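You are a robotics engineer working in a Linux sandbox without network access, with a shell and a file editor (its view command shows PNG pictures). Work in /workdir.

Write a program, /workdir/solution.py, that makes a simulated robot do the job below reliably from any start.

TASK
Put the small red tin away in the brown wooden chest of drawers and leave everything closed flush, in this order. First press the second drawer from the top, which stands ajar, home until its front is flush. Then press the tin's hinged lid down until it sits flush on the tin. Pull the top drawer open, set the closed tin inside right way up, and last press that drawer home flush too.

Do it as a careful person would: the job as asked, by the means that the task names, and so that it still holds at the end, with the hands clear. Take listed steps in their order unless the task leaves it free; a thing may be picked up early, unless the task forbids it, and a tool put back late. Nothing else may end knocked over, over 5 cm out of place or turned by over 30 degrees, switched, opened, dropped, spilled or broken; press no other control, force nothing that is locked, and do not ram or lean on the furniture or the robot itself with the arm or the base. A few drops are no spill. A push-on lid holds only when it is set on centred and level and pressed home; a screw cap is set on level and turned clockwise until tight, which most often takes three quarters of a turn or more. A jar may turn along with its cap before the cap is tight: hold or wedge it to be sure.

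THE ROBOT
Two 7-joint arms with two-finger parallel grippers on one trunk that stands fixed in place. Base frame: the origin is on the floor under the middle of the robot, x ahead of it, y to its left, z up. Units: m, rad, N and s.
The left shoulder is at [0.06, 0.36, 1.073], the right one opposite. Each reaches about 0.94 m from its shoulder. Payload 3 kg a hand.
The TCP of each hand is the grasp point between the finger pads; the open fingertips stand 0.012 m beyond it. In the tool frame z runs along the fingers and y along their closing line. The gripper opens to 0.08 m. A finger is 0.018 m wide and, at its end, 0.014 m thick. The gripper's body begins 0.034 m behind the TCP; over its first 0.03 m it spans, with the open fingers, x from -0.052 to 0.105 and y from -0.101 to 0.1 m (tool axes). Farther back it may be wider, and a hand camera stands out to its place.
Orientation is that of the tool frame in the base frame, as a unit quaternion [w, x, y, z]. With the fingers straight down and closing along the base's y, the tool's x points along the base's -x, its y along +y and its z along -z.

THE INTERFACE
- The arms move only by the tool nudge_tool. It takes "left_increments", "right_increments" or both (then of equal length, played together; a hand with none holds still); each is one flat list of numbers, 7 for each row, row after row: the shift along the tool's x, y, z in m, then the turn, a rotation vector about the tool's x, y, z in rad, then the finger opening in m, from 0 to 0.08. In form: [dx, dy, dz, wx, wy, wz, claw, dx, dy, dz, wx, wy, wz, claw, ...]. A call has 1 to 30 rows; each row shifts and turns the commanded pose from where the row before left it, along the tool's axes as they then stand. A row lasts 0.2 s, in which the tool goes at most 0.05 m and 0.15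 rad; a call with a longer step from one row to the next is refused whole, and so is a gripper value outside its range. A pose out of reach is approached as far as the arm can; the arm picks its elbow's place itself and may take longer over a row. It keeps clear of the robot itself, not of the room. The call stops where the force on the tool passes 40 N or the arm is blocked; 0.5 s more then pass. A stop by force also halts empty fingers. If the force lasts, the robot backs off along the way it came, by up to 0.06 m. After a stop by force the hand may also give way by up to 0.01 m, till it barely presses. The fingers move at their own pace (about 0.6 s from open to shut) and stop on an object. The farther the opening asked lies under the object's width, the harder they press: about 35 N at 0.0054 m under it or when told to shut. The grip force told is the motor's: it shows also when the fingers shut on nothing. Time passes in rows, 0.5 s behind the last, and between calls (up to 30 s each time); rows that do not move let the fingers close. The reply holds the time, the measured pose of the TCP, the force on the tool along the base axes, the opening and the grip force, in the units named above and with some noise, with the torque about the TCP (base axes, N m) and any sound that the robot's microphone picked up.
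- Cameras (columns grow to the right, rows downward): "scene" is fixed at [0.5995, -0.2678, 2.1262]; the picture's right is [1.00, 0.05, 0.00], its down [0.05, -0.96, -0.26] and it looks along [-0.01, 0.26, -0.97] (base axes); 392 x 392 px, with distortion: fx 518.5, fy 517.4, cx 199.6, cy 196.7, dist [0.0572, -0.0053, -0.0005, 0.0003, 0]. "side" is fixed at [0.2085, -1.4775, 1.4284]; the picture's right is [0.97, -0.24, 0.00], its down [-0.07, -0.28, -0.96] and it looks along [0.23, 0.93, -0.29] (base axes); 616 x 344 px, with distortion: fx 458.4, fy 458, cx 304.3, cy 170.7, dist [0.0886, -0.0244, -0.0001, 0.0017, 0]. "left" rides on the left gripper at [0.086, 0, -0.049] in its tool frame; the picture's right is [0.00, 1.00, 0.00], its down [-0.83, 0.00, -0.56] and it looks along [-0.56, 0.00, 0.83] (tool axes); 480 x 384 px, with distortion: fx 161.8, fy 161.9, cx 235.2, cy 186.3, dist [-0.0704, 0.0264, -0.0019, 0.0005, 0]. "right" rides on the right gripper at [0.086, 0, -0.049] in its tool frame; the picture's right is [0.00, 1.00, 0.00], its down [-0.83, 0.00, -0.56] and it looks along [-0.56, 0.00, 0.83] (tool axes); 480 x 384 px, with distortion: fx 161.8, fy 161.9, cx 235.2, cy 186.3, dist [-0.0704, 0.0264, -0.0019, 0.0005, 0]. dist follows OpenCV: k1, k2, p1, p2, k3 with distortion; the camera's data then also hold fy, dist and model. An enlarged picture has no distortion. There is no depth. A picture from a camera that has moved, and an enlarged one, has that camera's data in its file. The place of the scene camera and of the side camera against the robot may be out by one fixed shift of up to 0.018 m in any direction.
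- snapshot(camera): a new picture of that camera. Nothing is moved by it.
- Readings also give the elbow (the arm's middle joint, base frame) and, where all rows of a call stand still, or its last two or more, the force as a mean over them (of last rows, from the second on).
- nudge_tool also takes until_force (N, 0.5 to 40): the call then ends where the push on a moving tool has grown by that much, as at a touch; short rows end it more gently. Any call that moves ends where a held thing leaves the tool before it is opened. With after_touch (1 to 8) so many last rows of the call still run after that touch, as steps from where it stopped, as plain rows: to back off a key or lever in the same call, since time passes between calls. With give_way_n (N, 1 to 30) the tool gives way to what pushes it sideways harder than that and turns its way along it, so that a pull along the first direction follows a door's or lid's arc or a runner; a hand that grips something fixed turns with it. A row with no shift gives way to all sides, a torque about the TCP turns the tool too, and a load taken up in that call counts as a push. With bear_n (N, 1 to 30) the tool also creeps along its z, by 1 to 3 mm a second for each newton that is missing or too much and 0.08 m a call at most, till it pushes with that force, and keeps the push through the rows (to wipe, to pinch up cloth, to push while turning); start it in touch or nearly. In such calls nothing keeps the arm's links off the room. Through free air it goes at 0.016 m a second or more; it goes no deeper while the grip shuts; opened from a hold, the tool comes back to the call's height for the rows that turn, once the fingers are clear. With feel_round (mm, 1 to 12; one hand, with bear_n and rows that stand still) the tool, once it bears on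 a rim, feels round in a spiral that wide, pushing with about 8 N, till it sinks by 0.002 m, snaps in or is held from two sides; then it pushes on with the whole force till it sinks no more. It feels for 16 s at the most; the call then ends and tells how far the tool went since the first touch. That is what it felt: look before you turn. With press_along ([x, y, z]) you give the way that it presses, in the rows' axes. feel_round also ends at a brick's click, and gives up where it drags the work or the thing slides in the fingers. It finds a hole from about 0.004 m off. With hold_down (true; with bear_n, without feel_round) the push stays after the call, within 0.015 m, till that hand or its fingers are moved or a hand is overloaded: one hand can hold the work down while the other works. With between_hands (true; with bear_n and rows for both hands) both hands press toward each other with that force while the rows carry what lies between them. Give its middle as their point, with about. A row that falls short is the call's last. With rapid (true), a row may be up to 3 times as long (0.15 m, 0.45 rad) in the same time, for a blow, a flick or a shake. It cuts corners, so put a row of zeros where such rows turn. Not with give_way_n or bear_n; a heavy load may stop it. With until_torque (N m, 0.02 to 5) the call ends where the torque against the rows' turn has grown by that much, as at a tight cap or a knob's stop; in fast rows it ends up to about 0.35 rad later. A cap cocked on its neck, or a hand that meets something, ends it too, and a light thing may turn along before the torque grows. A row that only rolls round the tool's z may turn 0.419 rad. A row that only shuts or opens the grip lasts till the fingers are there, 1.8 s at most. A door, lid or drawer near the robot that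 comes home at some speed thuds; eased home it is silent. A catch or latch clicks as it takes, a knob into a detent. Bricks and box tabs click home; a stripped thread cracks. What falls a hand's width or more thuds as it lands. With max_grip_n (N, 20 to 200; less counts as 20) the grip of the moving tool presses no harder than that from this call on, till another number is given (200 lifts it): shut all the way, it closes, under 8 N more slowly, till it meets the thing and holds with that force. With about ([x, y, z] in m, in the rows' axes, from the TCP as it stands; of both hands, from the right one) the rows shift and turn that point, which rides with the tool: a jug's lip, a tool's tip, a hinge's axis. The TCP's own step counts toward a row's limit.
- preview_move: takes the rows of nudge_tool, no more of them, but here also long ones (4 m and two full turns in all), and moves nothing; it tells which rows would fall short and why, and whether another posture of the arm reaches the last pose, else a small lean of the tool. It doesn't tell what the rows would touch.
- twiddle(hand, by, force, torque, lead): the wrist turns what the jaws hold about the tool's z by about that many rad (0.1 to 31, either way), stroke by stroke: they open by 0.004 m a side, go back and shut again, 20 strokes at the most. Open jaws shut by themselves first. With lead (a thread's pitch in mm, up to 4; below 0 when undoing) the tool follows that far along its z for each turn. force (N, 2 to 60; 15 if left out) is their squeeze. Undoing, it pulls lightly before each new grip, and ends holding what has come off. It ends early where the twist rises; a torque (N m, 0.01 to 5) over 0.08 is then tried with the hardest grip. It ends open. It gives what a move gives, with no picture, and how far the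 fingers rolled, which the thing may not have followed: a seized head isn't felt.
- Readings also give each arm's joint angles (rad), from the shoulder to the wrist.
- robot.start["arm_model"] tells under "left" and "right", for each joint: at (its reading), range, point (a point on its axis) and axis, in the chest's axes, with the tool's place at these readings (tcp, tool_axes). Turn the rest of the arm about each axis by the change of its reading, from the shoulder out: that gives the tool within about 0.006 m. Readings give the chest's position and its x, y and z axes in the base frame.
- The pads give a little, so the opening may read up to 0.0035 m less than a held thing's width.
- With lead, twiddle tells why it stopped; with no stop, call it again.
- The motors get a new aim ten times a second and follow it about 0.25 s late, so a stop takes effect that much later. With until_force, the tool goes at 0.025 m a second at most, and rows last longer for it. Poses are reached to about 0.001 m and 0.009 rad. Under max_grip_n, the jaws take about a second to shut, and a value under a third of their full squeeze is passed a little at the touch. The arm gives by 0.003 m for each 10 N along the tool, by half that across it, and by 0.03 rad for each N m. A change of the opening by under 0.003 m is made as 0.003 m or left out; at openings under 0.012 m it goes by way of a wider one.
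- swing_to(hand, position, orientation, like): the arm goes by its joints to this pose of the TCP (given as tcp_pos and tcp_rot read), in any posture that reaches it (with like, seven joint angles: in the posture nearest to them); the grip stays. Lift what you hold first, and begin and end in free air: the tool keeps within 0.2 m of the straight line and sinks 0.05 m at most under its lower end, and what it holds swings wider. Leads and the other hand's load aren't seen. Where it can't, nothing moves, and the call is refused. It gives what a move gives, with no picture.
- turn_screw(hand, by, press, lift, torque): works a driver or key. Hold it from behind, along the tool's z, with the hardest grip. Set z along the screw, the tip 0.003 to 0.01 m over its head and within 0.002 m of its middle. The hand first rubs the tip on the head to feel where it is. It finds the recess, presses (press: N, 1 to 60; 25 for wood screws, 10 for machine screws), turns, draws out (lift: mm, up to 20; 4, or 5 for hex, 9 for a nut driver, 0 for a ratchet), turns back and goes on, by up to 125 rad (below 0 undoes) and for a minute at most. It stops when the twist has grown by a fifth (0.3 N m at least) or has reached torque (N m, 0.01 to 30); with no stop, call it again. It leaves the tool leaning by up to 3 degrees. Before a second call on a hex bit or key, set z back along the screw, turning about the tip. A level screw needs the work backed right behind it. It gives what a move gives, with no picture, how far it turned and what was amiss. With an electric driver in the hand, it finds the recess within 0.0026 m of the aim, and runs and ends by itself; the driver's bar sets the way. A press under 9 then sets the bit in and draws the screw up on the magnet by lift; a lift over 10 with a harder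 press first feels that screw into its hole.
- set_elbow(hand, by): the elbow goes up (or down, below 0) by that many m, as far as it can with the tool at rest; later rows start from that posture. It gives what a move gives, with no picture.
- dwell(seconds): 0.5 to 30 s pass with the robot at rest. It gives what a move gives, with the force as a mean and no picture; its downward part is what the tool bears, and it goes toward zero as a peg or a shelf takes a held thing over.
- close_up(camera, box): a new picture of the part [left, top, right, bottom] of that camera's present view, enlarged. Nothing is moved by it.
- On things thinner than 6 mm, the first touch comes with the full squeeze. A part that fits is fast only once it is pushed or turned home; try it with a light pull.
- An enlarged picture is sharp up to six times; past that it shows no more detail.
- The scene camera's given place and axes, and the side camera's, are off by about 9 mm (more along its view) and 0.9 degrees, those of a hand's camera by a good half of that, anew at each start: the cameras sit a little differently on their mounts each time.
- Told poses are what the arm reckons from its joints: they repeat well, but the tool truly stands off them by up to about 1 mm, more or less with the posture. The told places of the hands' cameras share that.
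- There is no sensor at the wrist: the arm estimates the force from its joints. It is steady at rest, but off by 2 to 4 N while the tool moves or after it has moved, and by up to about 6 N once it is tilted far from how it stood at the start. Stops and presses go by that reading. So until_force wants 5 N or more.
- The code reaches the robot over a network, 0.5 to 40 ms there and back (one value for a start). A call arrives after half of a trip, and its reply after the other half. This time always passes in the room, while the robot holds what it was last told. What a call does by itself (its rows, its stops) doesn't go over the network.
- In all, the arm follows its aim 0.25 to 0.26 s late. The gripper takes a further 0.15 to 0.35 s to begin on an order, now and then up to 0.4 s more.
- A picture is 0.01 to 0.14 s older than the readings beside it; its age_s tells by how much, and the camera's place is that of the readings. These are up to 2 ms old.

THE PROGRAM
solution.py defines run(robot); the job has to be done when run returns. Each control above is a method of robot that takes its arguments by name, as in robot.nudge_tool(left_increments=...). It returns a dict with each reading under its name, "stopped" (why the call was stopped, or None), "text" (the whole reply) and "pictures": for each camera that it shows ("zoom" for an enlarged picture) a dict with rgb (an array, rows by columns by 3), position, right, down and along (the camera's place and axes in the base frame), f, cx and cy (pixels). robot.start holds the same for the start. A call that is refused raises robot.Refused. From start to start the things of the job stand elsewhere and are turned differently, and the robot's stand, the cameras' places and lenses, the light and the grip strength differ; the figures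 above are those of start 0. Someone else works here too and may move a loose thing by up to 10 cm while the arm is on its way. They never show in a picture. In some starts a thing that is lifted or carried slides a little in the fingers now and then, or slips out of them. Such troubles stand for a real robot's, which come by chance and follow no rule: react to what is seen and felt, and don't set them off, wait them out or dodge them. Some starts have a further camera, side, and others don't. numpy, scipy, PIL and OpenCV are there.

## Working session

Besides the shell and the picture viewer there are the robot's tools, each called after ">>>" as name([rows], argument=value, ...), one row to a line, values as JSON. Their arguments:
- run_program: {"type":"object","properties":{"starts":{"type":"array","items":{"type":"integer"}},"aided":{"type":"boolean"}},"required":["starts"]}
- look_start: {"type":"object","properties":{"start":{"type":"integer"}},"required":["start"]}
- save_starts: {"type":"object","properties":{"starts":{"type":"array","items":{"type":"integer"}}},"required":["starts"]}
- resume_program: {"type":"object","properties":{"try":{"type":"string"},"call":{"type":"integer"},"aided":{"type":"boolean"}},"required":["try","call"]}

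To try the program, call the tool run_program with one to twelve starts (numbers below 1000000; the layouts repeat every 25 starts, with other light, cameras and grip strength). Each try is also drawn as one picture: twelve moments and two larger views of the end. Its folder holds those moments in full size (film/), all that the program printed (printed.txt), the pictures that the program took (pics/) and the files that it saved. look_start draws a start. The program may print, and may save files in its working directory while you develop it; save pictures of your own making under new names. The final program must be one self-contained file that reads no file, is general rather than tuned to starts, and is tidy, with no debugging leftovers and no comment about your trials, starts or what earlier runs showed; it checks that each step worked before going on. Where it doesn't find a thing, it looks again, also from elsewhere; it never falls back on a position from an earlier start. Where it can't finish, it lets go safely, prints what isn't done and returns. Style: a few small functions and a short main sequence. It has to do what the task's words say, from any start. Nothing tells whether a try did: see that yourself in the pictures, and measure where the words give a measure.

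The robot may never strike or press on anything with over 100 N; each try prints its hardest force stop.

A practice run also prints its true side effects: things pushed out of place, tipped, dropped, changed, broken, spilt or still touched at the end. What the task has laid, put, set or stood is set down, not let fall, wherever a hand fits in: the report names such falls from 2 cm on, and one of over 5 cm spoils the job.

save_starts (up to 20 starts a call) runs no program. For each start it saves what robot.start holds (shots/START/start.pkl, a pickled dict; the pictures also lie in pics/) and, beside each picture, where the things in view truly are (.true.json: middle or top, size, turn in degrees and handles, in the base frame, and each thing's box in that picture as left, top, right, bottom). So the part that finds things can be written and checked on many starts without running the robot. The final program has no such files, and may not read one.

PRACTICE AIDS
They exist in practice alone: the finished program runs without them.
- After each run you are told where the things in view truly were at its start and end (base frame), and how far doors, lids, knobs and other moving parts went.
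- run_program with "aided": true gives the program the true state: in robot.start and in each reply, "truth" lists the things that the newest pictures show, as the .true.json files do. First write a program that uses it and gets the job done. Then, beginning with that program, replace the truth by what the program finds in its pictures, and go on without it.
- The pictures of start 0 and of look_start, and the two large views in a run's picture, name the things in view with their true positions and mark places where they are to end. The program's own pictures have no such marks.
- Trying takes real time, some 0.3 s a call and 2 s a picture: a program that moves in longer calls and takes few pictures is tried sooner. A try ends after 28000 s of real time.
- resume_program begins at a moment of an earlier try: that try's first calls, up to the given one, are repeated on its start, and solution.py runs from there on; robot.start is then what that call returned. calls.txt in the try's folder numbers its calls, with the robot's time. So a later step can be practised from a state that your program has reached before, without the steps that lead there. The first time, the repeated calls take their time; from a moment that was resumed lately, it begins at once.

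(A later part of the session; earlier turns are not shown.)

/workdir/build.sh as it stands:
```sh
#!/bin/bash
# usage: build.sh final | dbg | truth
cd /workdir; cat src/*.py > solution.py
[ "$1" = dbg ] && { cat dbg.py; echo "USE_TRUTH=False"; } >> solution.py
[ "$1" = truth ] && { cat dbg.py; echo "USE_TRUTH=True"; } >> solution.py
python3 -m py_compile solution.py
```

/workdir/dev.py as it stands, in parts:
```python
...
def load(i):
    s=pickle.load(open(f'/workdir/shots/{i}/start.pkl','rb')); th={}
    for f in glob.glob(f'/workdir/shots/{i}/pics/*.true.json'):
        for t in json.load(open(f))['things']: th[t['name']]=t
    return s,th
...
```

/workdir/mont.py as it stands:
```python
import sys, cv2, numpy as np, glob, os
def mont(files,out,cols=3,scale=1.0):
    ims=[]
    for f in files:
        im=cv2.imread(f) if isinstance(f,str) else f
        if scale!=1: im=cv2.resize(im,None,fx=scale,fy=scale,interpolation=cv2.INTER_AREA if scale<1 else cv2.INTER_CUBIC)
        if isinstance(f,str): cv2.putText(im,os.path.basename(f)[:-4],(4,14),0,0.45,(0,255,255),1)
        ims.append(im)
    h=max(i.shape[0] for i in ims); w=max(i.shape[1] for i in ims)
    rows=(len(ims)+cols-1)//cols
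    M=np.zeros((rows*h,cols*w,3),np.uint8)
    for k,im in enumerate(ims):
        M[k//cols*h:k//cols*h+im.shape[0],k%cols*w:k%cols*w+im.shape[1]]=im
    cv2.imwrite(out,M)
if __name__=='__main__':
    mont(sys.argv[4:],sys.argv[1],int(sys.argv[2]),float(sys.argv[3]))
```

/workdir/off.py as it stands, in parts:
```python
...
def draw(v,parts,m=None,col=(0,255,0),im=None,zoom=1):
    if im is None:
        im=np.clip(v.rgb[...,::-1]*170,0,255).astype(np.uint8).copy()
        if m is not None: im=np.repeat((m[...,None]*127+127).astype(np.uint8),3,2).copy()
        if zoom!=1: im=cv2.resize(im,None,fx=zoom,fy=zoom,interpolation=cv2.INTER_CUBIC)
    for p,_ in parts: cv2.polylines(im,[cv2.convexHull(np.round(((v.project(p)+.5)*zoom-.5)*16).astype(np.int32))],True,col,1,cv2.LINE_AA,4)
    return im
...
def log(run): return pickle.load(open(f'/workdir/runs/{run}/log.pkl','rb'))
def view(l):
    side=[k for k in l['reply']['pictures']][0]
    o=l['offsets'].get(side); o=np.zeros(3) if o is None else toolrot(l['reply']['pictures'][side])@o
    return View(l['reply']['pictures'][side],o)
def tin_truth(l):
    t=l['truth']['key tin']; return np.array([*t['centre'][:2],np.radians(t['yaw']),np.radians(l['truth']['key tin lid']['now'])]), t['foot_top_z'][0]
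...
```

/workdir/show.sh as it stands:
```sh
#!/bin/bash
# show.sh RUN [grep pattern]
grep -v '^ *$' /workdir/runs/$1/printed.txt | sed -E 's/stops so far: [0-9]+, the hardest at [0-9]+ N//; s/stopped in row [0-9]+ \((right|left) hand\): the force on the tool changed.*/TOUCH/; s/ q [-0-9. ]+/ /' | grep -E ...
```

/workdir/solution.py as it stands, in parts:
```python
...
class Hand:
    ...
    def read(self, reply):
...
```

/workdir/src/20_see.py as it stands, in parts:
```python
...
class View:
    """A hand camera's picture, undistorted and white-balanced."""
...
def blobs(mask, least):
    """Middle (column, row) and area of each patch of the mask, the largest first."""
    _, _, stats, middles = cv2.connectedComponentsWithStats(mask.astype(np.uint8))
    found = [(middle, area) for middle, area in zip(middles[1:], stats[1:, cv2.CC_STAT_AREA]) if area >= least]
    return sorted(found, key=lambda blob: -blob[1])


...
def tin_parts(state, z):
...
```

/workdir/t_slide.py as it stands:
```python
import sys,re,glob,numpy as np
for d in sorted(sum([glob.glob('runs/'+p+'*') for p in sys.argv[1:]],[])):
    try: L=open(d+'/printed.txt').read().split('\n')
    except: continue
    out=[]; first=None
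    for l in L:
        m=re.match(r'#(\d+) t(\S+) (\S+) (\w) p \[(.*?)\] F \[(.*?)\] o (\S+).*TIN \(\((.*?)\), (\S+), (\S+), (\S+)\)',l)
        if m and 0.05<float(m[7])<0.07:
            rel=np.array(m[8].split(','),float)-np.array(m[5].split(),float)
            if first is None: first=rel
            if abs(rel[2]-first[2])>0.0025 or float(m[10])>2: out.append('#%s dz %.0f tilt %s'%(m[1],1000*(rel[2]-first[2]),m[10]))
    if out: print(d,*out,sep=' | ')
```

```bash
cd /workdir && python3 t_slide.py 019_start11; python3 summ.py 019 | cut -c1-330; ./show.sh 019_start4 . 170 | sed -n '/INJ slip/,$p' | head -40; echo; ./show.sh 019_start21 . 170 | sed -n '/INJ slip/,$p' | head -20
```

```text
019_start0 d2 18 pull 21 d1 22 lid 0 clicks 1 looks 4 z [np.float64(0.77)]
019_start1 d2 23 pull 22 d1 21 lid 35 clicks 1 looks 8 z [np.float64(0.769)] tilt#76 13
019_start10 d2 13 pull 24 d1 24 lid 36 clicks 1 looks 8 z [np.float64(0.77)]
019_start11 d2 13 pull 19 d1 24 lid 9 clicks 1 looks 4 z [np.float64(0.769)]
019_start20 d2 14 pull 20 d1 20 lid 11 clicks 1 looks 5 z [] tilt#90 7
019_start21 d2 21 pull 23 d1 0 lid 14 clicks 1 looks 5 z [] tilt#89 180 Stopped: the tin slipped and does not lie right way up. Not done: set the tin inside; press the top 
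019_start22 d2 15 pull 21 d1 20 lid 0 clicks 1 looks 5 z [np.float64(0.769)] MOVED#37 [-0.019  0.007  0.   ]
019_start23 d2 23 pull 21 d1 21 lid 33 clicks 1 looks 10 z [np.float64(0.77)]
019_start4 d2 23 pull 24 d1 0 lid 9 clicks 1 looks 76 z [] tilt#78 90 Stopped: the tin was not seen clearly. Not done: set the tin inside; press the top drawer home.
019_start7 d2 25 pull 17 d1 19 lid 0 clicks 1 looks 6 z [np.float64(0.77)]
INJ slip
#78 t142.8 put_away/set_down/carry/grip/rest r p [ 0.483 -0.157  0.934] F [1.1, 0.1, 0.6] o 0.08 heard: thud TIN ((0.486, -0.147, 0.784), 177.0, 90, 0.0)
#79 t143.7 put_away/set_down/carry r p [ 0.482 -0.157  0.953] F [-0.6, -0.8, -2.8] o 0.08 
#80 t145.5 put_away/set_down/carry/grip/rest r p [ 0.482 -0.157  0.953] F [1.3, -1.2, -2.0] o 0.0 
#81 t147.2 put_away/set_down/grip/rest r p [ 0.482 -0.157  0.953] F [1.2, -1.3, -2.2] o 0.0796 
#82 t148.0 put_away/set_down r p [ 0.482 -0.153  0.953] F [2.3, -1.4, -1.1] o 0.0796 
#83 t149.2 put_away/set_down/move r p [ 0.482 -0.153  1.041] F [1.0, -1.6, -1.2] o 0.0796 
FIT put_away/tin_in [ 0.492 -0.142 -0.222  0.487] Q0.15 err [0.006 0.005 2.972 0.487]
FIT put_away/tin_in [0.873 0.296 0.794 1.575] Q0.02 err [ 0.387  0.443 -2.295  1.575]
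#85 t155.4 put_away/search_tin/move r p [ 0.511 -0.357  1.22 ] F [2.9, -0.8, -3.5] o 0.0796 
FIT put_away/search_tin/tin_in [ 0.485 -0.134  3.006  1.238] Q0.58 err [-0.001  0.013 -0.083  1.238]
FIT put_away/search_tin/tin_in [ 0.831  0.276  0.946 -0.468] Q0.12 err [ 0.345  0.423 -2.143 -0.468]
#87 t161.7 put_away/search_tin/move r p [ 0.513 -0.158  1.219] F [0.0, -0.9, -3.0] o 0.0796 
#88 t163.2 put_away/search_tin/move r p [ 0.511 -0.156  1.22 ] F [1.2, -0.5, -2.7] o 0.0796 
FIT put_away/search_tin/tin_in [ 0.485 -0.145  2.746  0.636] Q0.17 err [-0.001  0.002 -0.343  0.636]
FIT put_away/search_tin/tin_in [0.702 0.409 1.652 0.703] Q0.42 err [ 0.216  0.556 -1.437  0.703]
FIT put_away/search_tin/tin_in [ 0.828  0.255  0.826 -1.261] Q0.01 err [ 0.342  0.402 -2.263 -1.261]
FIT put_away/search_tin/tin_in [0.702 0.409 1.65  0.704] Q0.42 err [ 0.216  0.556 -1.439  0.704]
#90 t172.0 put_away/search_tin/move r p [ 0.511 -0.108  1.22 ] F [0.7, -3.8, 0.0] o 0.0796 
FIT put_away/search_tin/tin_in [ 0.488 -0.146  2.796  0.512] Q0.15 err [ 0.002  0.001 -0.293  0.512]
FIT put_away/search_tin/tin_in [ 0.708  0.409 -0.218 -0.026] Q0.44 err [ 0.222  0.556  2.976 -0.026]
FIT put_away/search_tin/tin_in [ 0.708  0.409  6.061 -0.625] Q0.44 err [ 0.222  0.556  2.972 -0.625]
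FIT put_away/search_tin/tin_in [ 0.827  0.256  0.76  -0.659] Q0.01 err [ 0.341  0.403 -2.33  -0.659]
#92 t182.2 put_away/search_tin/move r p [ 0.508 -0.607  1.219] F [-0.5, -2.3, 1.2] o 0.0796 
#93 t183.0 put_away/search_tin/move r p [ 0.511 -0.608  1.219] F [1.2, -2.8, -1.0] o 0.0796 
FIT put_away/search_tin/tin_in [ 0.488 -0.127  6.219  0.443] Q0.77 err [0.002 0.02  3.13  0.443]
#95 t188.5 put_away/close_tin/hover/hover/move r p [ 0.486 -0.126  0.885] F [0.7, -4.1, -0.1] o 0.0796 
#96 t189.4 put_away/close_tin/hover/hover/move r p [ 0.489 -0.127  0.884] F [1.2, -1.4, -1.2] o 0.0796 
FIT put_away/close_tin/hover/hover/tin_in [ 0.494 -0.158  3.064  0.48 ] Q0.30 err [ 0.008 -0.011 -0.025  0.48 ]
#98 t194.1 close_tin/hover/hover/search_tin/move r p [ 0.512 -0.356  1.221] F [1.6, 0.0, -1.8] o 0.0796 
FIT put_away/close_tin/hover/hover/search_tin/tin_in [ 0.485 -0.136  3.003  1.217] Q0.58 err [-0.001  0.011 -0.086  1.217]
FIT put_away/close_tin/hover/hover/search_tin/tin_in [0.83  0.279 1.03  1.581] Q0.11 err [ 0.344  0.426 -2.059  1.581]
#100 t199.2 close_tin/hover/hover/search_tin/move r p [ 0.512 -0.157  1.22 ] F [0.1, -2.8, -1.8] o 0.0796 
FIT put_away/close_tin/hover/hover/search_tin/tin_in [ 0.484 -0.146  2.74   0.654] Q0.17 err [-0.002  0.001 -0.349  0.654]
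FIT put_away/close_tin/hover/hover/search_tin/tin_in [0.701 0.408 1.683 0.72 ] Q0.42 err [ 0.215  0.555 -1.407  0.72 ]
FIT put_away/close_tin/hover/hover/search_tin/tin_in [ 0.831  0.253  0.82  -1.214] Q0.01 err [ 0.345  0.4   -2.269 -1.214]
FIT put_away/close_tin/hover/hover/search_tin/tin_in [0.701 0.407 1.682 0.723] Q0.42 err [ 0.215  0.554 -1.407  0.723]
#102 t208.2 close_tin/hover/hover/search_tin/move r p [ 0.512 -0.108  1.219] F [1.2, -1.0, -0.6] o 0.0796 
FIT put_away/close_tin/hover/hover/search_tin/tin_in [ 0.489 -0.151  0.317  1.63 ] Q0.18 err [ 0.003 -0.004 -2.772  1.63 ]
FIT put_away/close_tin/hover/hover/search_tin/tin_in [0.711 0.404 0.048 0.543] Q0.37 err [ 0.225  0.551 -3.042  0.543]

INJ slip
#89 t153.8 put_away/set_down/carry/grip/rest r p [ 0.629 -0.106  1.016] F [0.4, -0.6, 0.9] o 0.0799 heard: thud, thud TIN ((0.623, -0.145, 0.771), 164.0, 180, -0.0)
#90 t154.6 put_away/set_down/carry r p [ 0.63  -0.106  1.036] F [-0.4, -0.7, 0.6] o 0.0799 
#91 t156.2 put_away/set_down/carry/grip/rest r p [ 0.63  -0.106  1.036] F [-0.5, -0.4, 1.5] o 0.0 
#92 t157.9 put_away/set_down/grip/rest r p [ 0.63  -0.106  1.036] F [-0.5, -0.4, 1.6] o 0.0799 
#93 t158.7 put_away/set_down r p [ 0.63  -0.109  1.036] F [-0.3, 0.6, 0.3] o 0.0799 
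#94 t159.7 put_away/set_down/move r p [ 0.63  -0.109  1.095] F [-0.6, 0.1, 0.3] o 0.0799 
FIT put_away/tin_in [ 0.622 -0.144  6.01  -0.069] Q0.88 err [-0.001  0.001 -3.135 -0.069]
#96 t166.6 let_go r p [ 0.63  -0.109  1.175] F [-0.6, -0.7, 0.2] o 0.0799 
Stopped: the tin slipped and does not lie right way up. Not done: set the tin inside; press the top drawer home.
```

```bash
cd /workdir && ./build.sh dbg
```

```text
(no output)
```

>>> run_program(starts=[1014,1015,1016,1017,1018,1020,1021,1022,1023,1024,1025,1026], aided=true)

```text
start 1014: the program ran to its end; ended at 187 s after 105 calls; force stops 0; side effects: none; picture: runs/020_start1014/film.png
truly, at the start (base frame, m): chest second drawer middle [0.705, -0.11, 0.604], slid to 0.08 (shut 0.0, open 0.308); key tin lid middle [0.837, -0.308, 1.037], turned to 90.0 degrees (shut 0.0, open 100.0); chest top drawer middle [0.785, -0.11, 0.804], slid to 0.0 (shut 0.0, open 0.308); key tin middle [0.805, -0.303, 0.993], turned -98.0 degrees; door key middle [0.792, -0.301, 0.984], turned -98.0 degrees; door key middle [0.818, -0.304, 0.984], turned -98.0 degrees; motocross helmet middle [0.821, 0.396, 1.103], turned -128.0 degrees; letter middle [0.76, 0.03, 0.981], turned 12.0 degrees
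truly, at the end (base frame, m): chest second drawer middle [0.785, -0.11, 0.604], slid to 0.0 (shut 0.0, open 0.308); key tin lid middle [0.796, -0.106, 0.782], turned to -0.0 degrees (shut 0.0, open 100.0); chest top drawer middle [0.785, -0.11, 0.804], slid to 0.0 (shut 0.0, open 0.308); key tin middle [0.796, -0.107, 0.767], turned -180.0 degrees
truly, parts that move: chest second drawer slides from 0 (shut) to 308 (open) mm: 80 at the start, -0 to 80 on the way, 0 at the end; key tin lid turns from 0 (shut) to 100 (open) degrees: 90 at the start, -0 to 90 on the way, -0 at the end; chest top drawer slides from 0 (shut) to 308 (open) mm: 0 at the start, 0 to 263.4 on the way, 0 at the end; chest third drawer slides from 0 (shut) to 308 (open) mm: 0 at the start, 0 to 0 on the way, 0 at the end

start 1015: the program ran to its end; ended at 212 s after 120 calls; force stops 0; side effects: none; picture: runs/020_start1015/film.png
truly, at the start (base frame, m): chest second drawer middle [0.755, -0.06, 0.604], slid to 0.08 (shut 0.0, open 0.308); key tin lid middle [0.857, -0.18, 1.037], turned to 90.0 degrees (shut 0.0, open 100.0); chest top drawer middle [0.835, -0.06, 0.804], slid to 0.0 (shut 0.0, open 0.308); key tin middle [0.847, -0.21, 0.993], turned -19.0 degrees; motocross helmet middle [0.871, 0.446, 1.103], turned -128.0 degrees; door key middle [0.842, -0.222, 0.984], turned -19.0 degrees; door key middle [0.851, -0.198, 0.984], turned -19.0 degrees; letter middle [0.81, 0.08, 0.981], turned 12.0 degrees
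truly, at the end (base frame, m): chest second drawer middle [0.835, -0.06, 0.604], slid to 0.0 (shut 0.0, open 0.308); key tin lid middle [0.841, -0.06, 0.782], turned to -0.0 degrees (shut 0.0, open 100.0); chest top drawer middle [0.835, -0.06, 0.804], slid to 0.0 (shut 0.0, open 0.308); key tin middle [0.841, -0.059, 0.767], turned 0.0 degrees
truly, parts that move: chest second drawer slides from 0 (shut) to 308 (open) mm: 80 at the start, -0 to 80 on the way, 0 at the end; key tin lid turns from 0 (shut) to 100 (open) degrees: 90 at the start, -0 to 90 on the way, -0 at the end; chest top drawer slides from 0 (shut) to 308 (open) mm: 0 at the start, 0 to 259.9 on the way, 0 at the end; chest third drawer slides from 0 (shut) to 308 (open) mm: 0 at the start, 0 to 0 on the way, 0 at the end

start 1016: the program ran to its end; ended at 194 s after 110 calls; force stops 1, the hardest at 40 N; side effects: none; picture: runs/020_start1016/film.png
truly, at the start (base frame, m): chest second drawer middle [0.705, -0.11, 0.604], slid to 0.08 (shut 0.0, open 0.308); key tin lid middle [0.769, -0.217, 1.037], turned to 90.0 degrees (shut 0.0, open 100.0); chest top drawer middle [0.785, -0.11, 0.804], slid to 0.0 (shut 0.0, open 0.308); key tin middle [0.799, -0.207, 0.993], turned 108.0 degrees; door key middle [0.812, -0.204, 0.984], turned 108.0 degrees; letter middle [0.76, 0.03, 0.981], turned 12.0 degrees; motocross helmet middle [0.821, 0.396, 1.103], turned -128.0 degrees
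truly, at the end (base frame, m): chest second drawer middle [0.785, -0.11, 0.604], slid to 0.0 (shut 0.0, open 0.308); key tin lid middle [0.787, -0.11, 0.782], turned to -0.0 degrees (shut 0.0, open 100.0); chest top drawer middle [0.785, -0.11, 0.804], slid to 0.0 (shut 0.0, open 0.308); key tin middle [0.787, -0.111, 0.767], turned -179.0 degrees
truly, parts that move: chest second drawer slides from 0 (shut) to 308 (open) mm: 80 at the start, -0 to 80 on the way, 0 at the end; key tin lid turns from 0 (shut) to 100 (open) degrees: 90 at the start, -0 to 90 on the way, -0 at the end; chest top drawer slides from 0 (shut) to 308 (open) mm: 0 at the start, 0 to 257.7 on the way, 0 at the end; chest third drawer slides from 0 (shut) to 308 (open) mm: 0 at the start, 0 to 0 on the way, 0 at the end

start 1017: the program ran to its end; ended at 207 s after 118 calls; force stops 0; side effects: none; picture: runs/020_start1017/film.png
truly, at the start (base frame, m): chest second drawer middle [0.755, -0.11, 0.604], slid to 0.08 (shut 0.0, open 0.308); key tin lid middle [0.819, -0.308, 1.037], turned to 90.0 degrees (shut 0.0, open 100.0); chest top drawer middle [0.835, -0.11, 0.804], slid to 0.0 (shut 0.0, open 0.308); key tin middle [0.849, -0.319, 0.993], turned 70.0 degrees; motocross helmet middle [0.871, 0.396, 1.103], turned -128.0 degrees; door key middle [0.837, -0.315, 0.984], turned 70.0 degrees; letter middle [0.81, 0.03, 0.981], turned 12.0 degrees; door key middle [0.861, -0.324, 0.984], turned 70.0 degrees
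truly, at the end (base frame, m): chest second drawer middle [0.835, -0.11, 0.604], slid to 0.0 (shut 0.0, open 0.308); key tin lid middle [0.833, -0.111, 0.782], turned to -0.0 degrees (shut 0.0, open 100.0); chest top drawer middle [0.835, -0.11, 0.804], slid to 0.0 (shut 0.0, open 0.308); key tin middle [0.833, -0.11, 0.767], turned 0.0 degrees
truly, parts that move: chest second drawer slides from 0 (shut) to 308 (open) mm: 80 at the start, -0 to 80 on the way, 0 at the end; key tin lid turns from 0 (shut) to 100 (open) degrees: 90 at the start, -0 to 90 on the way, -0 at the end; chest top drawer slides from 0 (shut) to 308 (open) mm: 0 at the start, 0 to 251.6 on the way, 0 at the end; chest third drawer slides from 0 (shut) to 308 (open) mm: 0 at the start, 0 to 0 on the way, 0 at the end

start 1018: the program ran to its end; ended at 208 s after 117 calls; force stops 1, the hardest at 40 N; side effects: none; picture: runs/020_start1018/film.png
truly, at the start (base frame, m): chest second drawer middle [0.705, -0.11, 0.604], slid to 0.08 (shut 0.0, open 0.308); key tin lid middle [0.789, -0.292, 1.037], turned to 90.0 degrees (shut 0.0, open 100.0); chest top drawer middle [0.785, -0.11, 0.804], slid to 0.0 (shut 0.0, open 0.308); key tin middle [0.816, -0.275, 0.993], turned 121.0 degrees; door key middle [0.805, -0.282, 0.984], turned 121.0 degrees; door key middle [0.827, -0.269, 0.984], turned 121.0 degrees; letter middle [0.76, 0.03, 0.981], turned 12.0 degrees
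truly, at the end (base frame, m): chest second drawer middle [0.785, -0.11, 0.604], slid to 0.0 (shut 0.0, open 0.308); key tin lid middle [0.786, -0.111, 0.782], turned to -0.0 degrees (shut 0.0, open 100.0); chest top drawer middle [0.785, -0.11, 0.804], slid to 0.0 (shut 0.0, open 0.308); key tin middle [0.786, -0.112, 0.767], turned -179.0 degrees
truly, parts that move: chest second drawer slides from 0 (shut) to 308 (open) mm: 80 at the start, -0 to 80 on the way, 0 at the end; key tin lid turns from 0 (shut) to 100 (open) degrees: 90 at the start, -0 to 90 on the way, -0 at the end; chest top drawer slides from 0 (shut) to 308 (open) mm: 0 at the start, 0 to 255.6 on the way, 0 at the end; chest third drawer slides from 0 (shut) to 308 (open) mm: 0 at the start, 0 to 0 on the way, 0 at the end

start 1020: the program ran to its end; ended at 205 s after 118 calls; force stops 0; side effects: none; picture: runs/020_start1020/film.png
truly, at the start (base frame, m): chest second drawer middle [0.705, -0.11, 0.604], slid to 0.08 (shut 0.0, open 0.308); key tin lid middle [0.859, -0.299, 1.037], turned to 90.0 degrees (shut 0.0, open 100.0); chest top drawer middle [0.785, -0.11, 0.804], slid to 0.0 (shut 0.0, open 0.308); key tin middle [0.86, -0.267, 0.993], turned 179.0 degrees; motocross helmet middle [0.821, 0.396, 1.103], turned -128.0 degrees; door key middle [0.861, -0.254, 0.984], turned 179.0 degrees; door key middle [0.86, -0.28, 0.984], turned 179.0 degrees; letter middle [0.76, 0.03, 0.981], turned 12.0 degrees
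truly, at the end (base frame, m): chest second drawer middle [0.785, -0.11, 0.604], slid to 0.0 (shut 0.0, open 0.308); key tin lid middle [0.791, -0.107, 0.782], turned to -0.0 degrees (shut 0.0, open 100.0); chest top drawer middle [0.785, -0.11, 0.804], slid to 0.0 (shut 0.0, open 0.308); key tin middle [0.791, -0.109, 0.767], turned 180.0 degrees
truly, parts that move: chest second drawer slides from 0 (shut) to 308 (open) mm: 80 at the start, -0 to 80 on the way, 0 at the end; key tin lid turns from 0 (shut) to 100 (open) degrees: 90 at the start, -0 to 90 on the way, -0 at the end; chest top drawer slides from 0 (shut) to 308 (open) mm: 0 at the start, 0 to 259.8 on the way, 0 at the end; chest third drawer slides from 0 (shut) to 308 (open) mm: 0 at the start, 0 to 0 on the way, 0 at the end

start 1021: the program ran to its end; ended at 203 s after 117 calls; force stops 0; side effects: none; picture: runs/020_start1021/film.png
truly, at the start (base frame, m): chest second drawer middle [0.755, -0.06, 0.604], slid to 0.08 (shut 0.0, open 0.308); key tin lid middle [0.808, -0.233, 1.037], turned to 90.0 degrees (shut 0.0, open 100.0); chest top drawer middle [0.835, -0.06, 0.804], slid to 0.0 (shut 0.0, open 0.308); key tin middle [0.83, -0.256, 0.993], turned 44.0 degrees; door key middle [0.821, -0.247, 0.984], turned 44.0 degrees; door key middle [0.839, -0.266, 0.984], turned 44.0 degrees; letter middle [0.81, 0.08, 0.981], turned 12.0 degrees; motocross helmet middle [0.871, 0.446, 1.103], turned -128.0 degrees
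truly, at the end (base frame, m): chest second drawer middle [0.835, -0.06, 0.604], slid to 0.0 (shut 0.0, open 0.308); key tin lid middle [0.838, -0.062, 0.782], turned to -0.0 degrees (shut 0.0, open 100.0); chest top drawer middle [0.835, -0.06, 0.804], slid to 0.0 (shut 0.0, open 0.308); key tin middle [0.838, -0.061, 0.767], turned 0.0 degrees
truly, parts that move: chest second drawer slides from 0 (shut) to 308 (open) mm: 80 at the start, -0 to 80 on the way, 0 at the end; key tin lid turns from 0 (shut) to 100 (open) degrees: 90 at the start, -0 to 90 on the way, -0 at the end; chest top drawer slides from 0 (shut) to 308 (open) mm: 0 at the start, 0 to 257.5 on the way, 0 at the end; chest third drawer slides from 0 (shut) to 308 (open) mm: 0 at the start, 0 to 0 on the way, 0 at the end

start 1022: the program ran to its end; ended at 188 s after 110 calls; force stops 0; side effects: none; picture: runs/020_start1022/film.png
truly, at the start (base frame, m): chest second drawer middle [0.755, -0.11, 0.604], slid to 0.08 (shut 0.0, open 0.308); key tin lid middle [0.813, -0.276, 1.037], turned to 90.0 degrees (shut 0.0, open 100.0); chest top drawer middle [0.835, -0.11, 0.804], slid to 0.0 (shut 0.0, open 0.308); key tin middle [0.784, -0.262, 0.993], turned -116.0 degrees; door key middle [0.773, -0.256, 0.984], turned -116.0 degrees; door key middle [0.796, -0.267, 0.984], turned -116.0 degrees; motocross helmet middle [0.871, 0.396, 1.103], turned -128.0 degrees
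truly, at the end (base frame, m): chest second drawer middle [0.835, -0.11, 0.604], slid to 0.0 (shut 0.0, open 0.308); key tin lid middle [0.841, -0.11, 0.782], turned to -0.0 degrees (shut 0.0, open 100.0); chest top drawer middle [0.835, -0.11, 0.804], slid to 0.0 (shut 0.0, open 0.308); key tin middle [0.841, -0.111, 0.767], turned 179.0 degrees
truly, parts that move: chest second drawer slides from 0 (shut) to 308 (open) mm: 80 at the start, -0 to 80 on the way, 0 at the end; key tin lid turns from 0 (shut) to 100 (open) degrees: 90 at the start, -0 to 90 on the way, -0 at the end; chest top drawer slides from 0 (shut) to 308 (open) mm: 0 at the start, 0 to 257.7 on the way, 0 at the end; chest third drawer slides from 0 (shut) to 308 (open) mm: 0 at the start, 0 to 0 on the way, 0 at the end

start 1023: the program ran to its end; ended at 183 s after 104 calls; force stops 0; side effects: none; picture: runs/020_start1023/film.png
truly, at the start (base frame, m): chest second drawer middle [0.705, -0.01, 0.604], slid to 0.08 (shut 0.0, open 0.308); key tin lid middle [0.825, -0.19, 1.037], turned to 90.0 degrees (shut 0.0, open 100.0); chest top drawer middle [0.785, -0.01, 0.804], slid to 0.0 (shut 0.0, open 0.308); key tin middle [0.795, -0.18, 0.993], turned -108.0 degrees; motocross helmet middle [0.821, 0.496, 1.103], turned -128.0 degrees; door key middle [0.783, -0.175, 0.984], turned -108.0 degrees; letter middle [0.76, 0.13, 0.981], turned 12.0 degrees; door key middle [0.808, -0.184, 0.984], turned -108.0 degrees
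truly, at the end (base frame, m): chest second drawer middle [0.785, -0.01, 0.604], slid to 0.0 (shut 0.0, open 0.308); key tin lid middle [0.783, -0.013, 0.782], turned to -0.0 degrees (shut 0.0, open 100.0); chest top drawer middle [0.785, -0.01, 0.804], slid to 0.0 (shut 0.0, open 0.308); key tin middle [0.783, -0.014, 0.767], turned -180.0 degrees
truly, parts that move: chest second drawer slides from 0 (shut) to 308 (open) mm: 80 at the start, -0 to 80 on the way, 0 at the end; key tin lid turns from 0 (shut) to 100 (open) degrees: 90 at the start, -0 to 90 on the way, -0 at the end; chest top drawer slides from 0 (shut) to 308 (open) mm: 0 at the start, 0 to 256.2 on the way, 0 at the end; chest third drawer slides from 0 (shut) to 308 (open) mm: 0 at the start, 0 to 0 on the way, 0 at the end

start 1024: the program ran to its end; ended at 207 s after 120 calls; force stops 0; side effects: none; picture: runs/020_start1024/film.png
truly, at the start (base frame, m): chest second drawer middle [0.805, -0.11, 0.604], slid to 0.08 (shut 0.0, open 0.308); key tin lid middle [0.867, -0.357, 1.037], turned to 90.0 degrees (shut 0.0, open 100.0); chest top drawer middle [0.885, -0.11, 0.804], slid to 0.0 (shut 0.0, open 0.308); key tin middle [0.872, -0.325, 0.993], turned 170.0 degrees; door key middle [0.87, -0.338, 0.984], turned 170.0 degrees; door key middle [0.875, -0.312, 0.984], turned 170.0 degrees
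truly, at the end (base frame, m): chest second drawer middle [0.885, -0.11, 0.604], slid to 0.0 (shut 0.0, open 0.308); key tin lid middle [0.89, -0.111, 0.782], turned to -0.0 degrees (shut 0.0, open 100.0); chest top drawer middle [0.885, -0.11, 0.804], slid to 0.0 (shut 0.0, open 0.308); key tin middle [0.89, -0.112, 0.767], turned 180.0 degrees
truly, parts that move: chest second drawer slides from 0 (shut) to 308 (open) mm: 80 at the start, -0 to 80 on the way, 0 at the end; key tin lid turns from 0 (shut) to 100 (open) degrees: 90 at the start, -0 to 90 on the way, -0 at the end; chest top drawer slides from 0 (shut) to 308 (open) mm: 0 at the start, 0 to 259.3 on the way, 0 at the end; chest third drawer slides from 0 (shut) to 308 (open) mm: 0 at the start, 0 to 0 on the way, 0 at the end

start 1025: the program ran to its end; ended at 180 s after 102 calls; force stops 0; side effects: none; picture: runs/020_start1025/film.png
truly, at the start (base frame, m): chest second drawer middle [0.705, -0.06, 0.604], slid to 0.08 (shut 0.0, open 0.308); key tin lid middle [0.757, -0.285, 1.037], turned to 90.0 degrees (shut 0.0, open 100.0); chest top drawer middle [0.785, -0.06, 0.804], slid to 0.0 (shut 0.0, open 0.308); key tin middle [0.751, -0.254, 0.993], turned -170.0 degrees; door key middle [0.749, -0.241, 0.984], turned -170.0 degrees; door key middle [0.754, -0.267, 0.984], turned -170.0 degrees; motocross helmet middle [0.821, 0.446, 1.103], turned -128.0 degrees
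truly, at the end (base frame, m): chest second drawer middle [0.785, -0.06, 0.604], slid to 0.0 (shut 0.0, open 0.308); key tin lid middle [0.792, -0.057, 0.782], turned to -0.0 degrees (shut 0.0, open 100.0); chest top drawer middle [0.785, -0.06, 0.804], slid to 0.0 (shut 0.0, open 0.308); key tin middle [0.792, -0.058, 0.767], turned -180.0 degrees
truly, parts that move: chest second drawer slides from 0 (shut) to 308 (open) mm: 80 at the start, -0 to 80 on the way, 0 at the end; key tin lid turns from 0 (shut) to 100 (open) degrees: 90 at the start, -0 to 90 on the way, -0 at the end; chest top drawer slides from 0 (shut) to 308 (open) mm: 0 at the start, 0 to 261.8 on the way, 0 at the end; chest third drawer slides from 0 (shut) to 308 (open) mm: 0 at the start, 0 to 0 on the way, 0 at the end

start 1026: the program ran to its end; ended at 191 s after 108 calls; force stops 0; side effects: none; picture: runs/020_start1026/film.png
truly, at the start (base frame, m): chest second drawer middle [0.705, -0.06, 0.604], slid to 0.08 (shut 0.0, open 0.308); key tin lid middle [0.759, -0.139, 1.037], turned to 90.0 degrees (shut 0.0, open 100.0); chest top drawer middle [0.785, -0.06, 0.804], slid to 0.0 (shut 0.0, open 0.308); key tin middle [0.727, -0.144, 0.993], turned -82.0 degrees; door key middle [0.714, -0.145, 0.984], turned -82.0 degrees; door key middle [0.74, -0.142, 0.984], turned -82.0 degrees
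truly, at the end (base frame, m): chest second drawer middle [0.785, -0.06, 0.604], slid to 0.0 (shut 0.0, open 0.308); key tin lid middle [0.787, -0.061, 0.782], turned to -0.0 degrees (shut 0.0, open 100.0); chest top drawer middle [0.785, -0.06, 0.804], slid to 0.0 (shut 0.0, open 0.308); key tin middle [0.787, -0.059, 0.767], turned 0.0 degrees
truly, parts that move: chest second drawer slides from 0 (shut) to 308 (open) mm: 80 at the start, -0 to 80 on the way, 0 at the end; key tin lid turns from 0 (shut) to 100 (open) degrees: 90 at the start, -0 to 90 on the way, -0 at the end; chest top drawer slides from 0 (shut) to 308 (open) mm: 0 at the start, 0 to 255.9 on the way, 0 at the end; chest third drawer slides from 0 (shut) to 308 (open) mm: 0 at the start, 0 to 0 on the way, 0 at the end
```

```bash
cd /workdir; python3 summ.py 020 | cut -c1-250; python3 t_slide.py 020
```

```text
020_start1014 d2 16 pull 15 d1 12 lid 0 clicks 1 looks 4 z [np.float64(0.769)]
020_start1015 d2 13 pull 20 d1 18 lid 15 clicks 1 looks 5 z [np.float64(0.77)] REFUSED open_drawer/swing_before/swing swing_to {'hand': 'right', 'position': [0.5729577544902511, -
020_start1016 d2 14 pull 13 d1 15 lid 17 clicks 1 looks 4 z [np.float64(0.769)] 40N#48 press_lid
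020_start1017 d2 15 pull 20 d1 18 lid 6 clicks 1 looks 5 z [np.float64(0.769)]
020_start1018 d2 12 pull 15 d1 16 lid 13 clicks 1 looks 5 z [np.float64(0.771)] 40N#48 press_lid
020_start1020 d2 22 pull 19 d1 19 lid 13 clicks 1 looks 5 z [np.float64(0.769)]
020_start1021 d2 22 pull 22 d1 23 lid 10 clicks 1 looks 5 z [np.float64(0.771)]
020_start1022 d2 23 pull 25 d1 22 lid 7 clicks 1 looks 4 z [np.float64(0.77)]
020_start1023 d2 26 pull 14 d1 18 lid 0 clicks 1 looks 4 z [np.float64(0.769)]
020_start1024 d2 14 pull 20 d1 22 lid 13 clicks 1 looks 5 z [np.float64(0.77)]
020_start1025 d2 32 pull 8 d1 22 lid 0 clicks 1 looks 4 z [np.float64(0.77)]
020_start1026 d2 15 pull 19 d1 18 lid 12 clicks 1 looks 4 z [np.float64(0.77)]
```

```bash
cd /workdir && grep -A3 -B1 REFUSED runs/020_start1015/printed.txt | cut -c1-400; for r in 1016 1018; do grep -E '^#(4[3-9]|50) ' runs/020_start$r/printed.txt | sed -E 's/ q [-0-9. ]+/ /' | cut -c1-420; done; grep -l limit runs/0{1,2}*/printed.txt | wc -l; grep -h limit runs/0{14,15,16,18,19,20}*/printed.txt | cut -c1-90
```

```text
#52 t91.5 open_drawer/swing_before/swing/move r p [ 0.729 -0.236  1.17 ] F [0.0, -0.2, -0.5] o 0.0797 q 0.0 0.2 0.2 1.6 -0.1 1.1 0.5 
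REFUSED open_drawer/swing_before/swing swing_to {'hand': 'right', 'position': [0.5729577544902511, -0.5029755777333642, 1.17], 'orientation': [0.26989494861321117, 0.26989494861321117, 0.6535722735192123, 0.6535722735192122], 'like': [0.0, 0.3, -0.8, 2.3, 1.8, 1.7, -0.7]} it found no way there; nothing moved
#53 t92.6 open_drawer/swing_before/swing r p [ 0.652 -0.241  1.187] F [0.8, -0.9, 0.0] o 0.0797 q 0.0 -0.0 0.2 1.9 -0.0 1.1 0.5 
#54 t95.6 open_drawer/swing_before/swing r p [ 0.574 -0.503  1.185] F [2.6, 0.4, -0.6] o 0.0797 q -0.2 -0.2 -0.5 2.3 1.6 1.4 -0.6 
#55 t98.7 open_drawer/swing_before/move r p [ 0.572 -0.502  0.83 ] F [3.0, -0.9, -0.4] o 0.0797 q -0.3 0.7 -0.4 2.2 1.8 1.8 -1.3 
#43 t81.5 close_tin/press_lid r p [ 0.815 -0.204  1.024] F [0.5, -2.1, 5.9] o 0.0 TIN ((0.803, -0.206, 0.993), 108.0, 0, 3.0)
#44 t82.6 close_tin/press_lid r p [ 0.814 -0.204  1.024] F [0.2, -2.2, 8.8] o 0.0 TIN ((0.803, -0.206, 0.993), 108.0, 0, 2.8)
#45 t83.7 close_tin/press_lid r p [ 0.814 -0.204  1.024] F [-0.2, -2.3, 11.6] o 0.0 TIN ((0.803, -0.206, 0.993), 108.0, 0, 2.6)
#46 t84.8 close_tin/press_lid r p [ 0.814 -0.204  1.024] F [3.6, -1.4, 14.2] o 0.0 TIN ((0.803, -0.206, 0.993), 108.0, 0, 2.4)
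#47 t86.0 close_tin/press_lid r p [ 0.814 -0.204  1.024] F [2.6, -1.6, 17.0] o 0.0 TIN ((0.803, -0.206, 0.993), 108.0, 0, 2.2)
#48 t87.0 close_tin/press_lid r p [ 0.815 -0.204  1.024] F [1.1, -0.7, 2.6] o 0.0097 heard: click stops so far: 1, the hardest at 40 N stopped in row 3 (right hand): the force on the tool passed its limit at 40 N (the readings are from after the TIN ((0.797, -0.207, 0.993), 108.0, 0, -0.0)
#49 t87.8 close_tin/press_lid/move r p [ 0.814 -0.204  1.05 ] F [0.7, -0.2, -1.6] o 0.0 stops so far: 1, the hardest at 40 N TIN ((0.801, -0.206, 0.993), 108.0, 0, -0.0)
#50 t88.7 close_tin/hover/move r p [ 0.804 -0.208  1.11 ] F [-0.8, -1.9, -0.5] o 0.0 stops so far: 1, the hardest at 40 N 
#43 t80.3 close_tin/press_lid r p [ 0.83  -0.268  1.025] F [-0.5, -0.7, 2.9] o 0.0 TIN ((0.823, -0.271, 0.993), 121.0, 0, 3.2)
#44 t81.5 close_tin/press_lid r p [ 0.831 -0.268  1.025] F [-1.2, -1.0, 5.5] o 0.0 TIN ((0.823, -0.271, 0.993), 121.0, 0, 2.9)
#45 t82.6 close_tin/press_lid r p [ 0.831 -0.268  1.025] F [-1.8, -1.0, 8.2] o 0.0 TIN ((0.823, -0.271, 0.993), 121.0, 0, 2.6)
#46 t83.8 close_tin/press_lid r p [ 0.831 -0.268  1.024] F [-3.7, 0.2, 10.8] o 0.0 TIN ((0.823, -0.271, 0.993), 121.0, 0, 2.3)
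#47 t85.0 close_tin/press_lid r p [ 0.831 -0.268  1.024] F [-1.1, 0.8, 13.4] o 0.0 TIN ((0.823, -0.271, 0.993), 121.0, 0, 2.2)
#48 t86.0 close_tin/press_lid r p [ 0.831 -0.268  1.024] F [-0.3, -1.0, 3.3] o 0.0 heard: click stops so far: 1, the hardest at 40 N stopped in row 3 (right hand): the force on the tool passed its limit at 40 N (the readings are from after the TIN ((0.822, -0.272, 0.993), 121.0, 0, -0.0)
#49 t86.9 close_tin/press_lid/move r p [ 0.83  -0.268  1.052] F [0.1, -0.8, 0.3] o 0.0 stops so far: 1, the hardest at 40 N 
#50 t87.9 close_tin/hover/move r p [ 0.822 -0.273  1.109] F [0.1, 0.7, -0.2] o 0.0 stops so far: 1, the hardest at 40 N 
4
#48 t87.0 close_tin/press_lid r p [ 0.815 -0.204  1.024] F [1.1, -0.7, 2.6] o 0.0097 q 0.1
#48 t86.0 close_tin/press_lid r p [ 0.831 -0.268  1.024] F [-0.3, -1.0, 3.3] o 0.0 q 0.0 0
```

```bash
cd /workdir && ./build.sh final && awk 'length>120{print FILENAME": "FNR": "length}' src/*.py; python3 -m pyflakes solution.py 2>&1 | head; python3 - <<'EOF'
import ast,re
s=open('/workdir/solution.py').read(); t=ast.parse(s)
names=[n.name for n in ast.walk(t) if isinstance(n,(ast.FunctionDef,ast.ClassDef))]+[x.id for n in t.body if isinstance(n,ast.Assign) for x in ast.walk(n.targets[0]) if isinstance(x,ast.Name)]
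print([n for n in names if len(re.findall(r'\b'+n+r'\b',s))<2], len(s.split('\n')))
print(sorted([(n.end_lineno-n.lineno+1,n.name) for n in ast.walk(t) if isinstance(n,ast.FunctionDef)])[-8:])
EOF
grep -n -i -E 'start|trial|debug|earlier|run ' solution.py
```

```text
python3.13: No module named pyflakes
['run'] 685
[(14, 'close_tin'), (14, 'knob_in'), (15, 'press_lid'), (17, 'press_drawer'), (17, 'swing'), (18, 'take_tin'), (21, 'open_drawer'), (26, 'run')]
134:    Each part is (corners of a convex solid, solid or a hole); later parts hide earlier ones.
234:        self.shoulder = np.array(robot.start["arm_model"][side]["point"][1]) + robot.start["chest position"]
236:        self.read(robot.start)
474:    start = hand.pos
475:    hand.move(chest.at((-0.06, *chest.local(start)[1:])))
477:    hand.move(start)
635:    """Set the tin in the open drawer and see that it stands there shut; start over wherever it slips out."""
```

```bash
cd /workdir && cat > t_stats.py <<'EOF'
import glob,re,pickle,numpy as np,collections
Q=[];K=[];E=[];off=[]
for d in sorted(glob.glob('runs/01[45689]*')+glob.glob('runs/02*')):
    try: L=pickle.load(open(d+'/log.pkl','rb'))
    except: continue
    c=collections.Counter(l['who'].split('/')[-2] for l in L); t=open(d+'/printed.txt').read()
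    q=re.findall(r'FIT find_chest .*? Q(\S+) err \[(.*?)\]',t); 
    if q: Q.append(float(q[-1][0])); E.append(np.array(q[-1][1].split(),float))
    o=L[-1]['offsets'].get('right')
    if o is not None: off.append(o)
    if c['calibrate']>1 or c['find_chest']>2 or c['find_knob']>1 or c['search_tin']>1: print(d,dict(c))
    K+= [np.array(k.split(),float) for k in re.findall(r'FIT knob .*? err \[(.*?)\]',t)]
print(len(Q),'chest Q',min(Q),np.median(Q)); E=np.array(E); print('chest err',E.min(0),E.max(0)); K=np.array(K); print('knob',K.min(0),K.max(0)); off=np.array(off); print('offset',off.min(0).round(4),off.max(0).round(4),off.std(0).round(4))
EOF
python3 t_stats.py
```

```text
runs/015_start24 {'calibrate': 1, 'find_chest': 2, 'search_tin': 2, 'hover': 5, 'find_knob': 1, 'put_away': 1}
runs/016_start108 {'calibrate': 5, 'find_chest': 2, 'search_tin': 1, 'hover': 5, 'find_knob': 1, 'put_away': 1}
runs/019_start4 {'calibrate': 1, 'find_chest': 2, 'search_tin': 29, 'hover': 10, 'find_knob': 1, 'put_away': 1}
53 chest Q 0.65 0.69
chest err [-0.018 -0.033 -0.015 -0.015] [ 0.009 -0.004  0.02   0.003]
knob [-0.007 -0.004 -0.002] [0.008 0.003 0.003]
offset [-0.0137 -0.0067 -0.0125] [0.0119 0.0055 0.0098] [0.0044 0.0032 0.0048]
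```

```bash
cd /workdir && cat > t_cal.py <<'EOF'
from off import *
ims=[]
for l in log('016_start108')[:5]:
    p=l['reply']['pictures']['right']; v=View(p,np.zeros(3))
    smooth=cv2.GaussianBlur(v.rgb,(0,0),0.7); dark=(smooth.max(axis=2)<0.4)&(smooth[...,0]-smooth[...,2]<0.12)
    m=ndimage.binary_opening(dark,np.ones((3,3))); print([(b[0].round(),b[1]) for b in blobs(m,400)])
    im=draw(v,[]); cs,_=cv2.findContours(m.astype(np.uint8),cv2.RETR_LIST,cv2.CHAIN_APPROX_NONE); cv2.drawContours(im,cs,-1,(0,255,0),1); ims.append(im)
l=[l for l in log('015_start24') if 'search_tin' in l['who']][0]; v=view(l); st,z=tin_truth(l); ims.append(draw(v,tin_parts(st,z)))
mont(ims,'v/cal108.png',3,0.9)
EOF
python3 t_cal.py; grep 'FIT search' runs/015_start24/printed.txt
```

```text
[(array([354.,  35.]), np.int32(10340)), (array([104., 244.]), np.int32(5958)), (array([172., 143.]), np.int32(1012)), (array([469., 362.]), np.int32(805)), (array([305., 259.]), np.int32(796)), (array([ 19., 245.]), np.int32(598)), (array([  8., 366.]), np.int32(519)), (array([ 9., 13.]), np.int32(477))]
[(array([108., 198.]), np.int32(4956)), (array([164.,  89.]), np.int32(1602)), (array([ 23., 340.]), np.int32(1382)), (array([156., 260.]), np.int32(1018)), (array([467.,  19.]), np.int32(870)), (array([306., 258.]), np.int32(848)), (array([469., 362.]), np.int32(816)), (array([ 21., 202.]), np.int32(732)), (array([ 9., 13.]), np.int32(480)), (array([ 26., 228.]), np.int32(480))]
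[(array([ 74., 200.]), np.int32(5337)), (array([99., 96.]), np.int32(2599)), (array([154., 270.]), np.int32(1363)), (array([467.,  21.]), np.int32(926)), (array([ 12., 349.]), np.int32(909)), (array([306., 258.]), np.int32(850)), (array([ 99., 266.]), np.int32(826)), (array([469., 362.]), np.int32(821)), (array([144.,  51.]), np.int32(566)), (array([ 9., 13.]), np.int32(478))]
[(array([333.,  23.]), np.int32(6967)), (array([143., 243.]), np.int32(5195)), (array([201., 173.]), np.int32(1779)), (array([ 42., 247.]), np.int32(1283)), (array([152., 319.]), np.int32(1044)), (array([305., 258.]), np.int32(810)), (array([469., 362.]), np.int32(806)), (array([ 46., 276.]), np.int32(678)), (array([  8., 367.]), np.int32(511)), (array([ 9., 13.]), np.int32(476))]
[(array([332.,  68.]), np.int32(27706)), (array([ 60., 290.]), np.int32(4492)), (array([175., 186.]), np.int32(1305)), (array([470., 343.]), np.int32(1112)), (array([156., 260.]), np.int32(915)), (array([306., 258.]), np.int32(818)), (array([137., 310.]), np.int32(773)), (array([  8., 366.]), np.int32(521)), (array([10., 13.]), np.int32(492))]
FIT search_tin/tin_in [ 0.874 -0.323  2.953  1.575] Q0.61 err [ 0.002  0.002 -0.014  0.004]
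FIT search_tin/tin_in [0.95  0.364 5.324 0.045] Q0.24 err [ 0.078  0.689  2.357 -1.526]
FIT search_tin/tin_in [ 0.872 -0.321  2.909  1.569] Q0.80 err [-0.     0.004 -0.058 -0.002]
```

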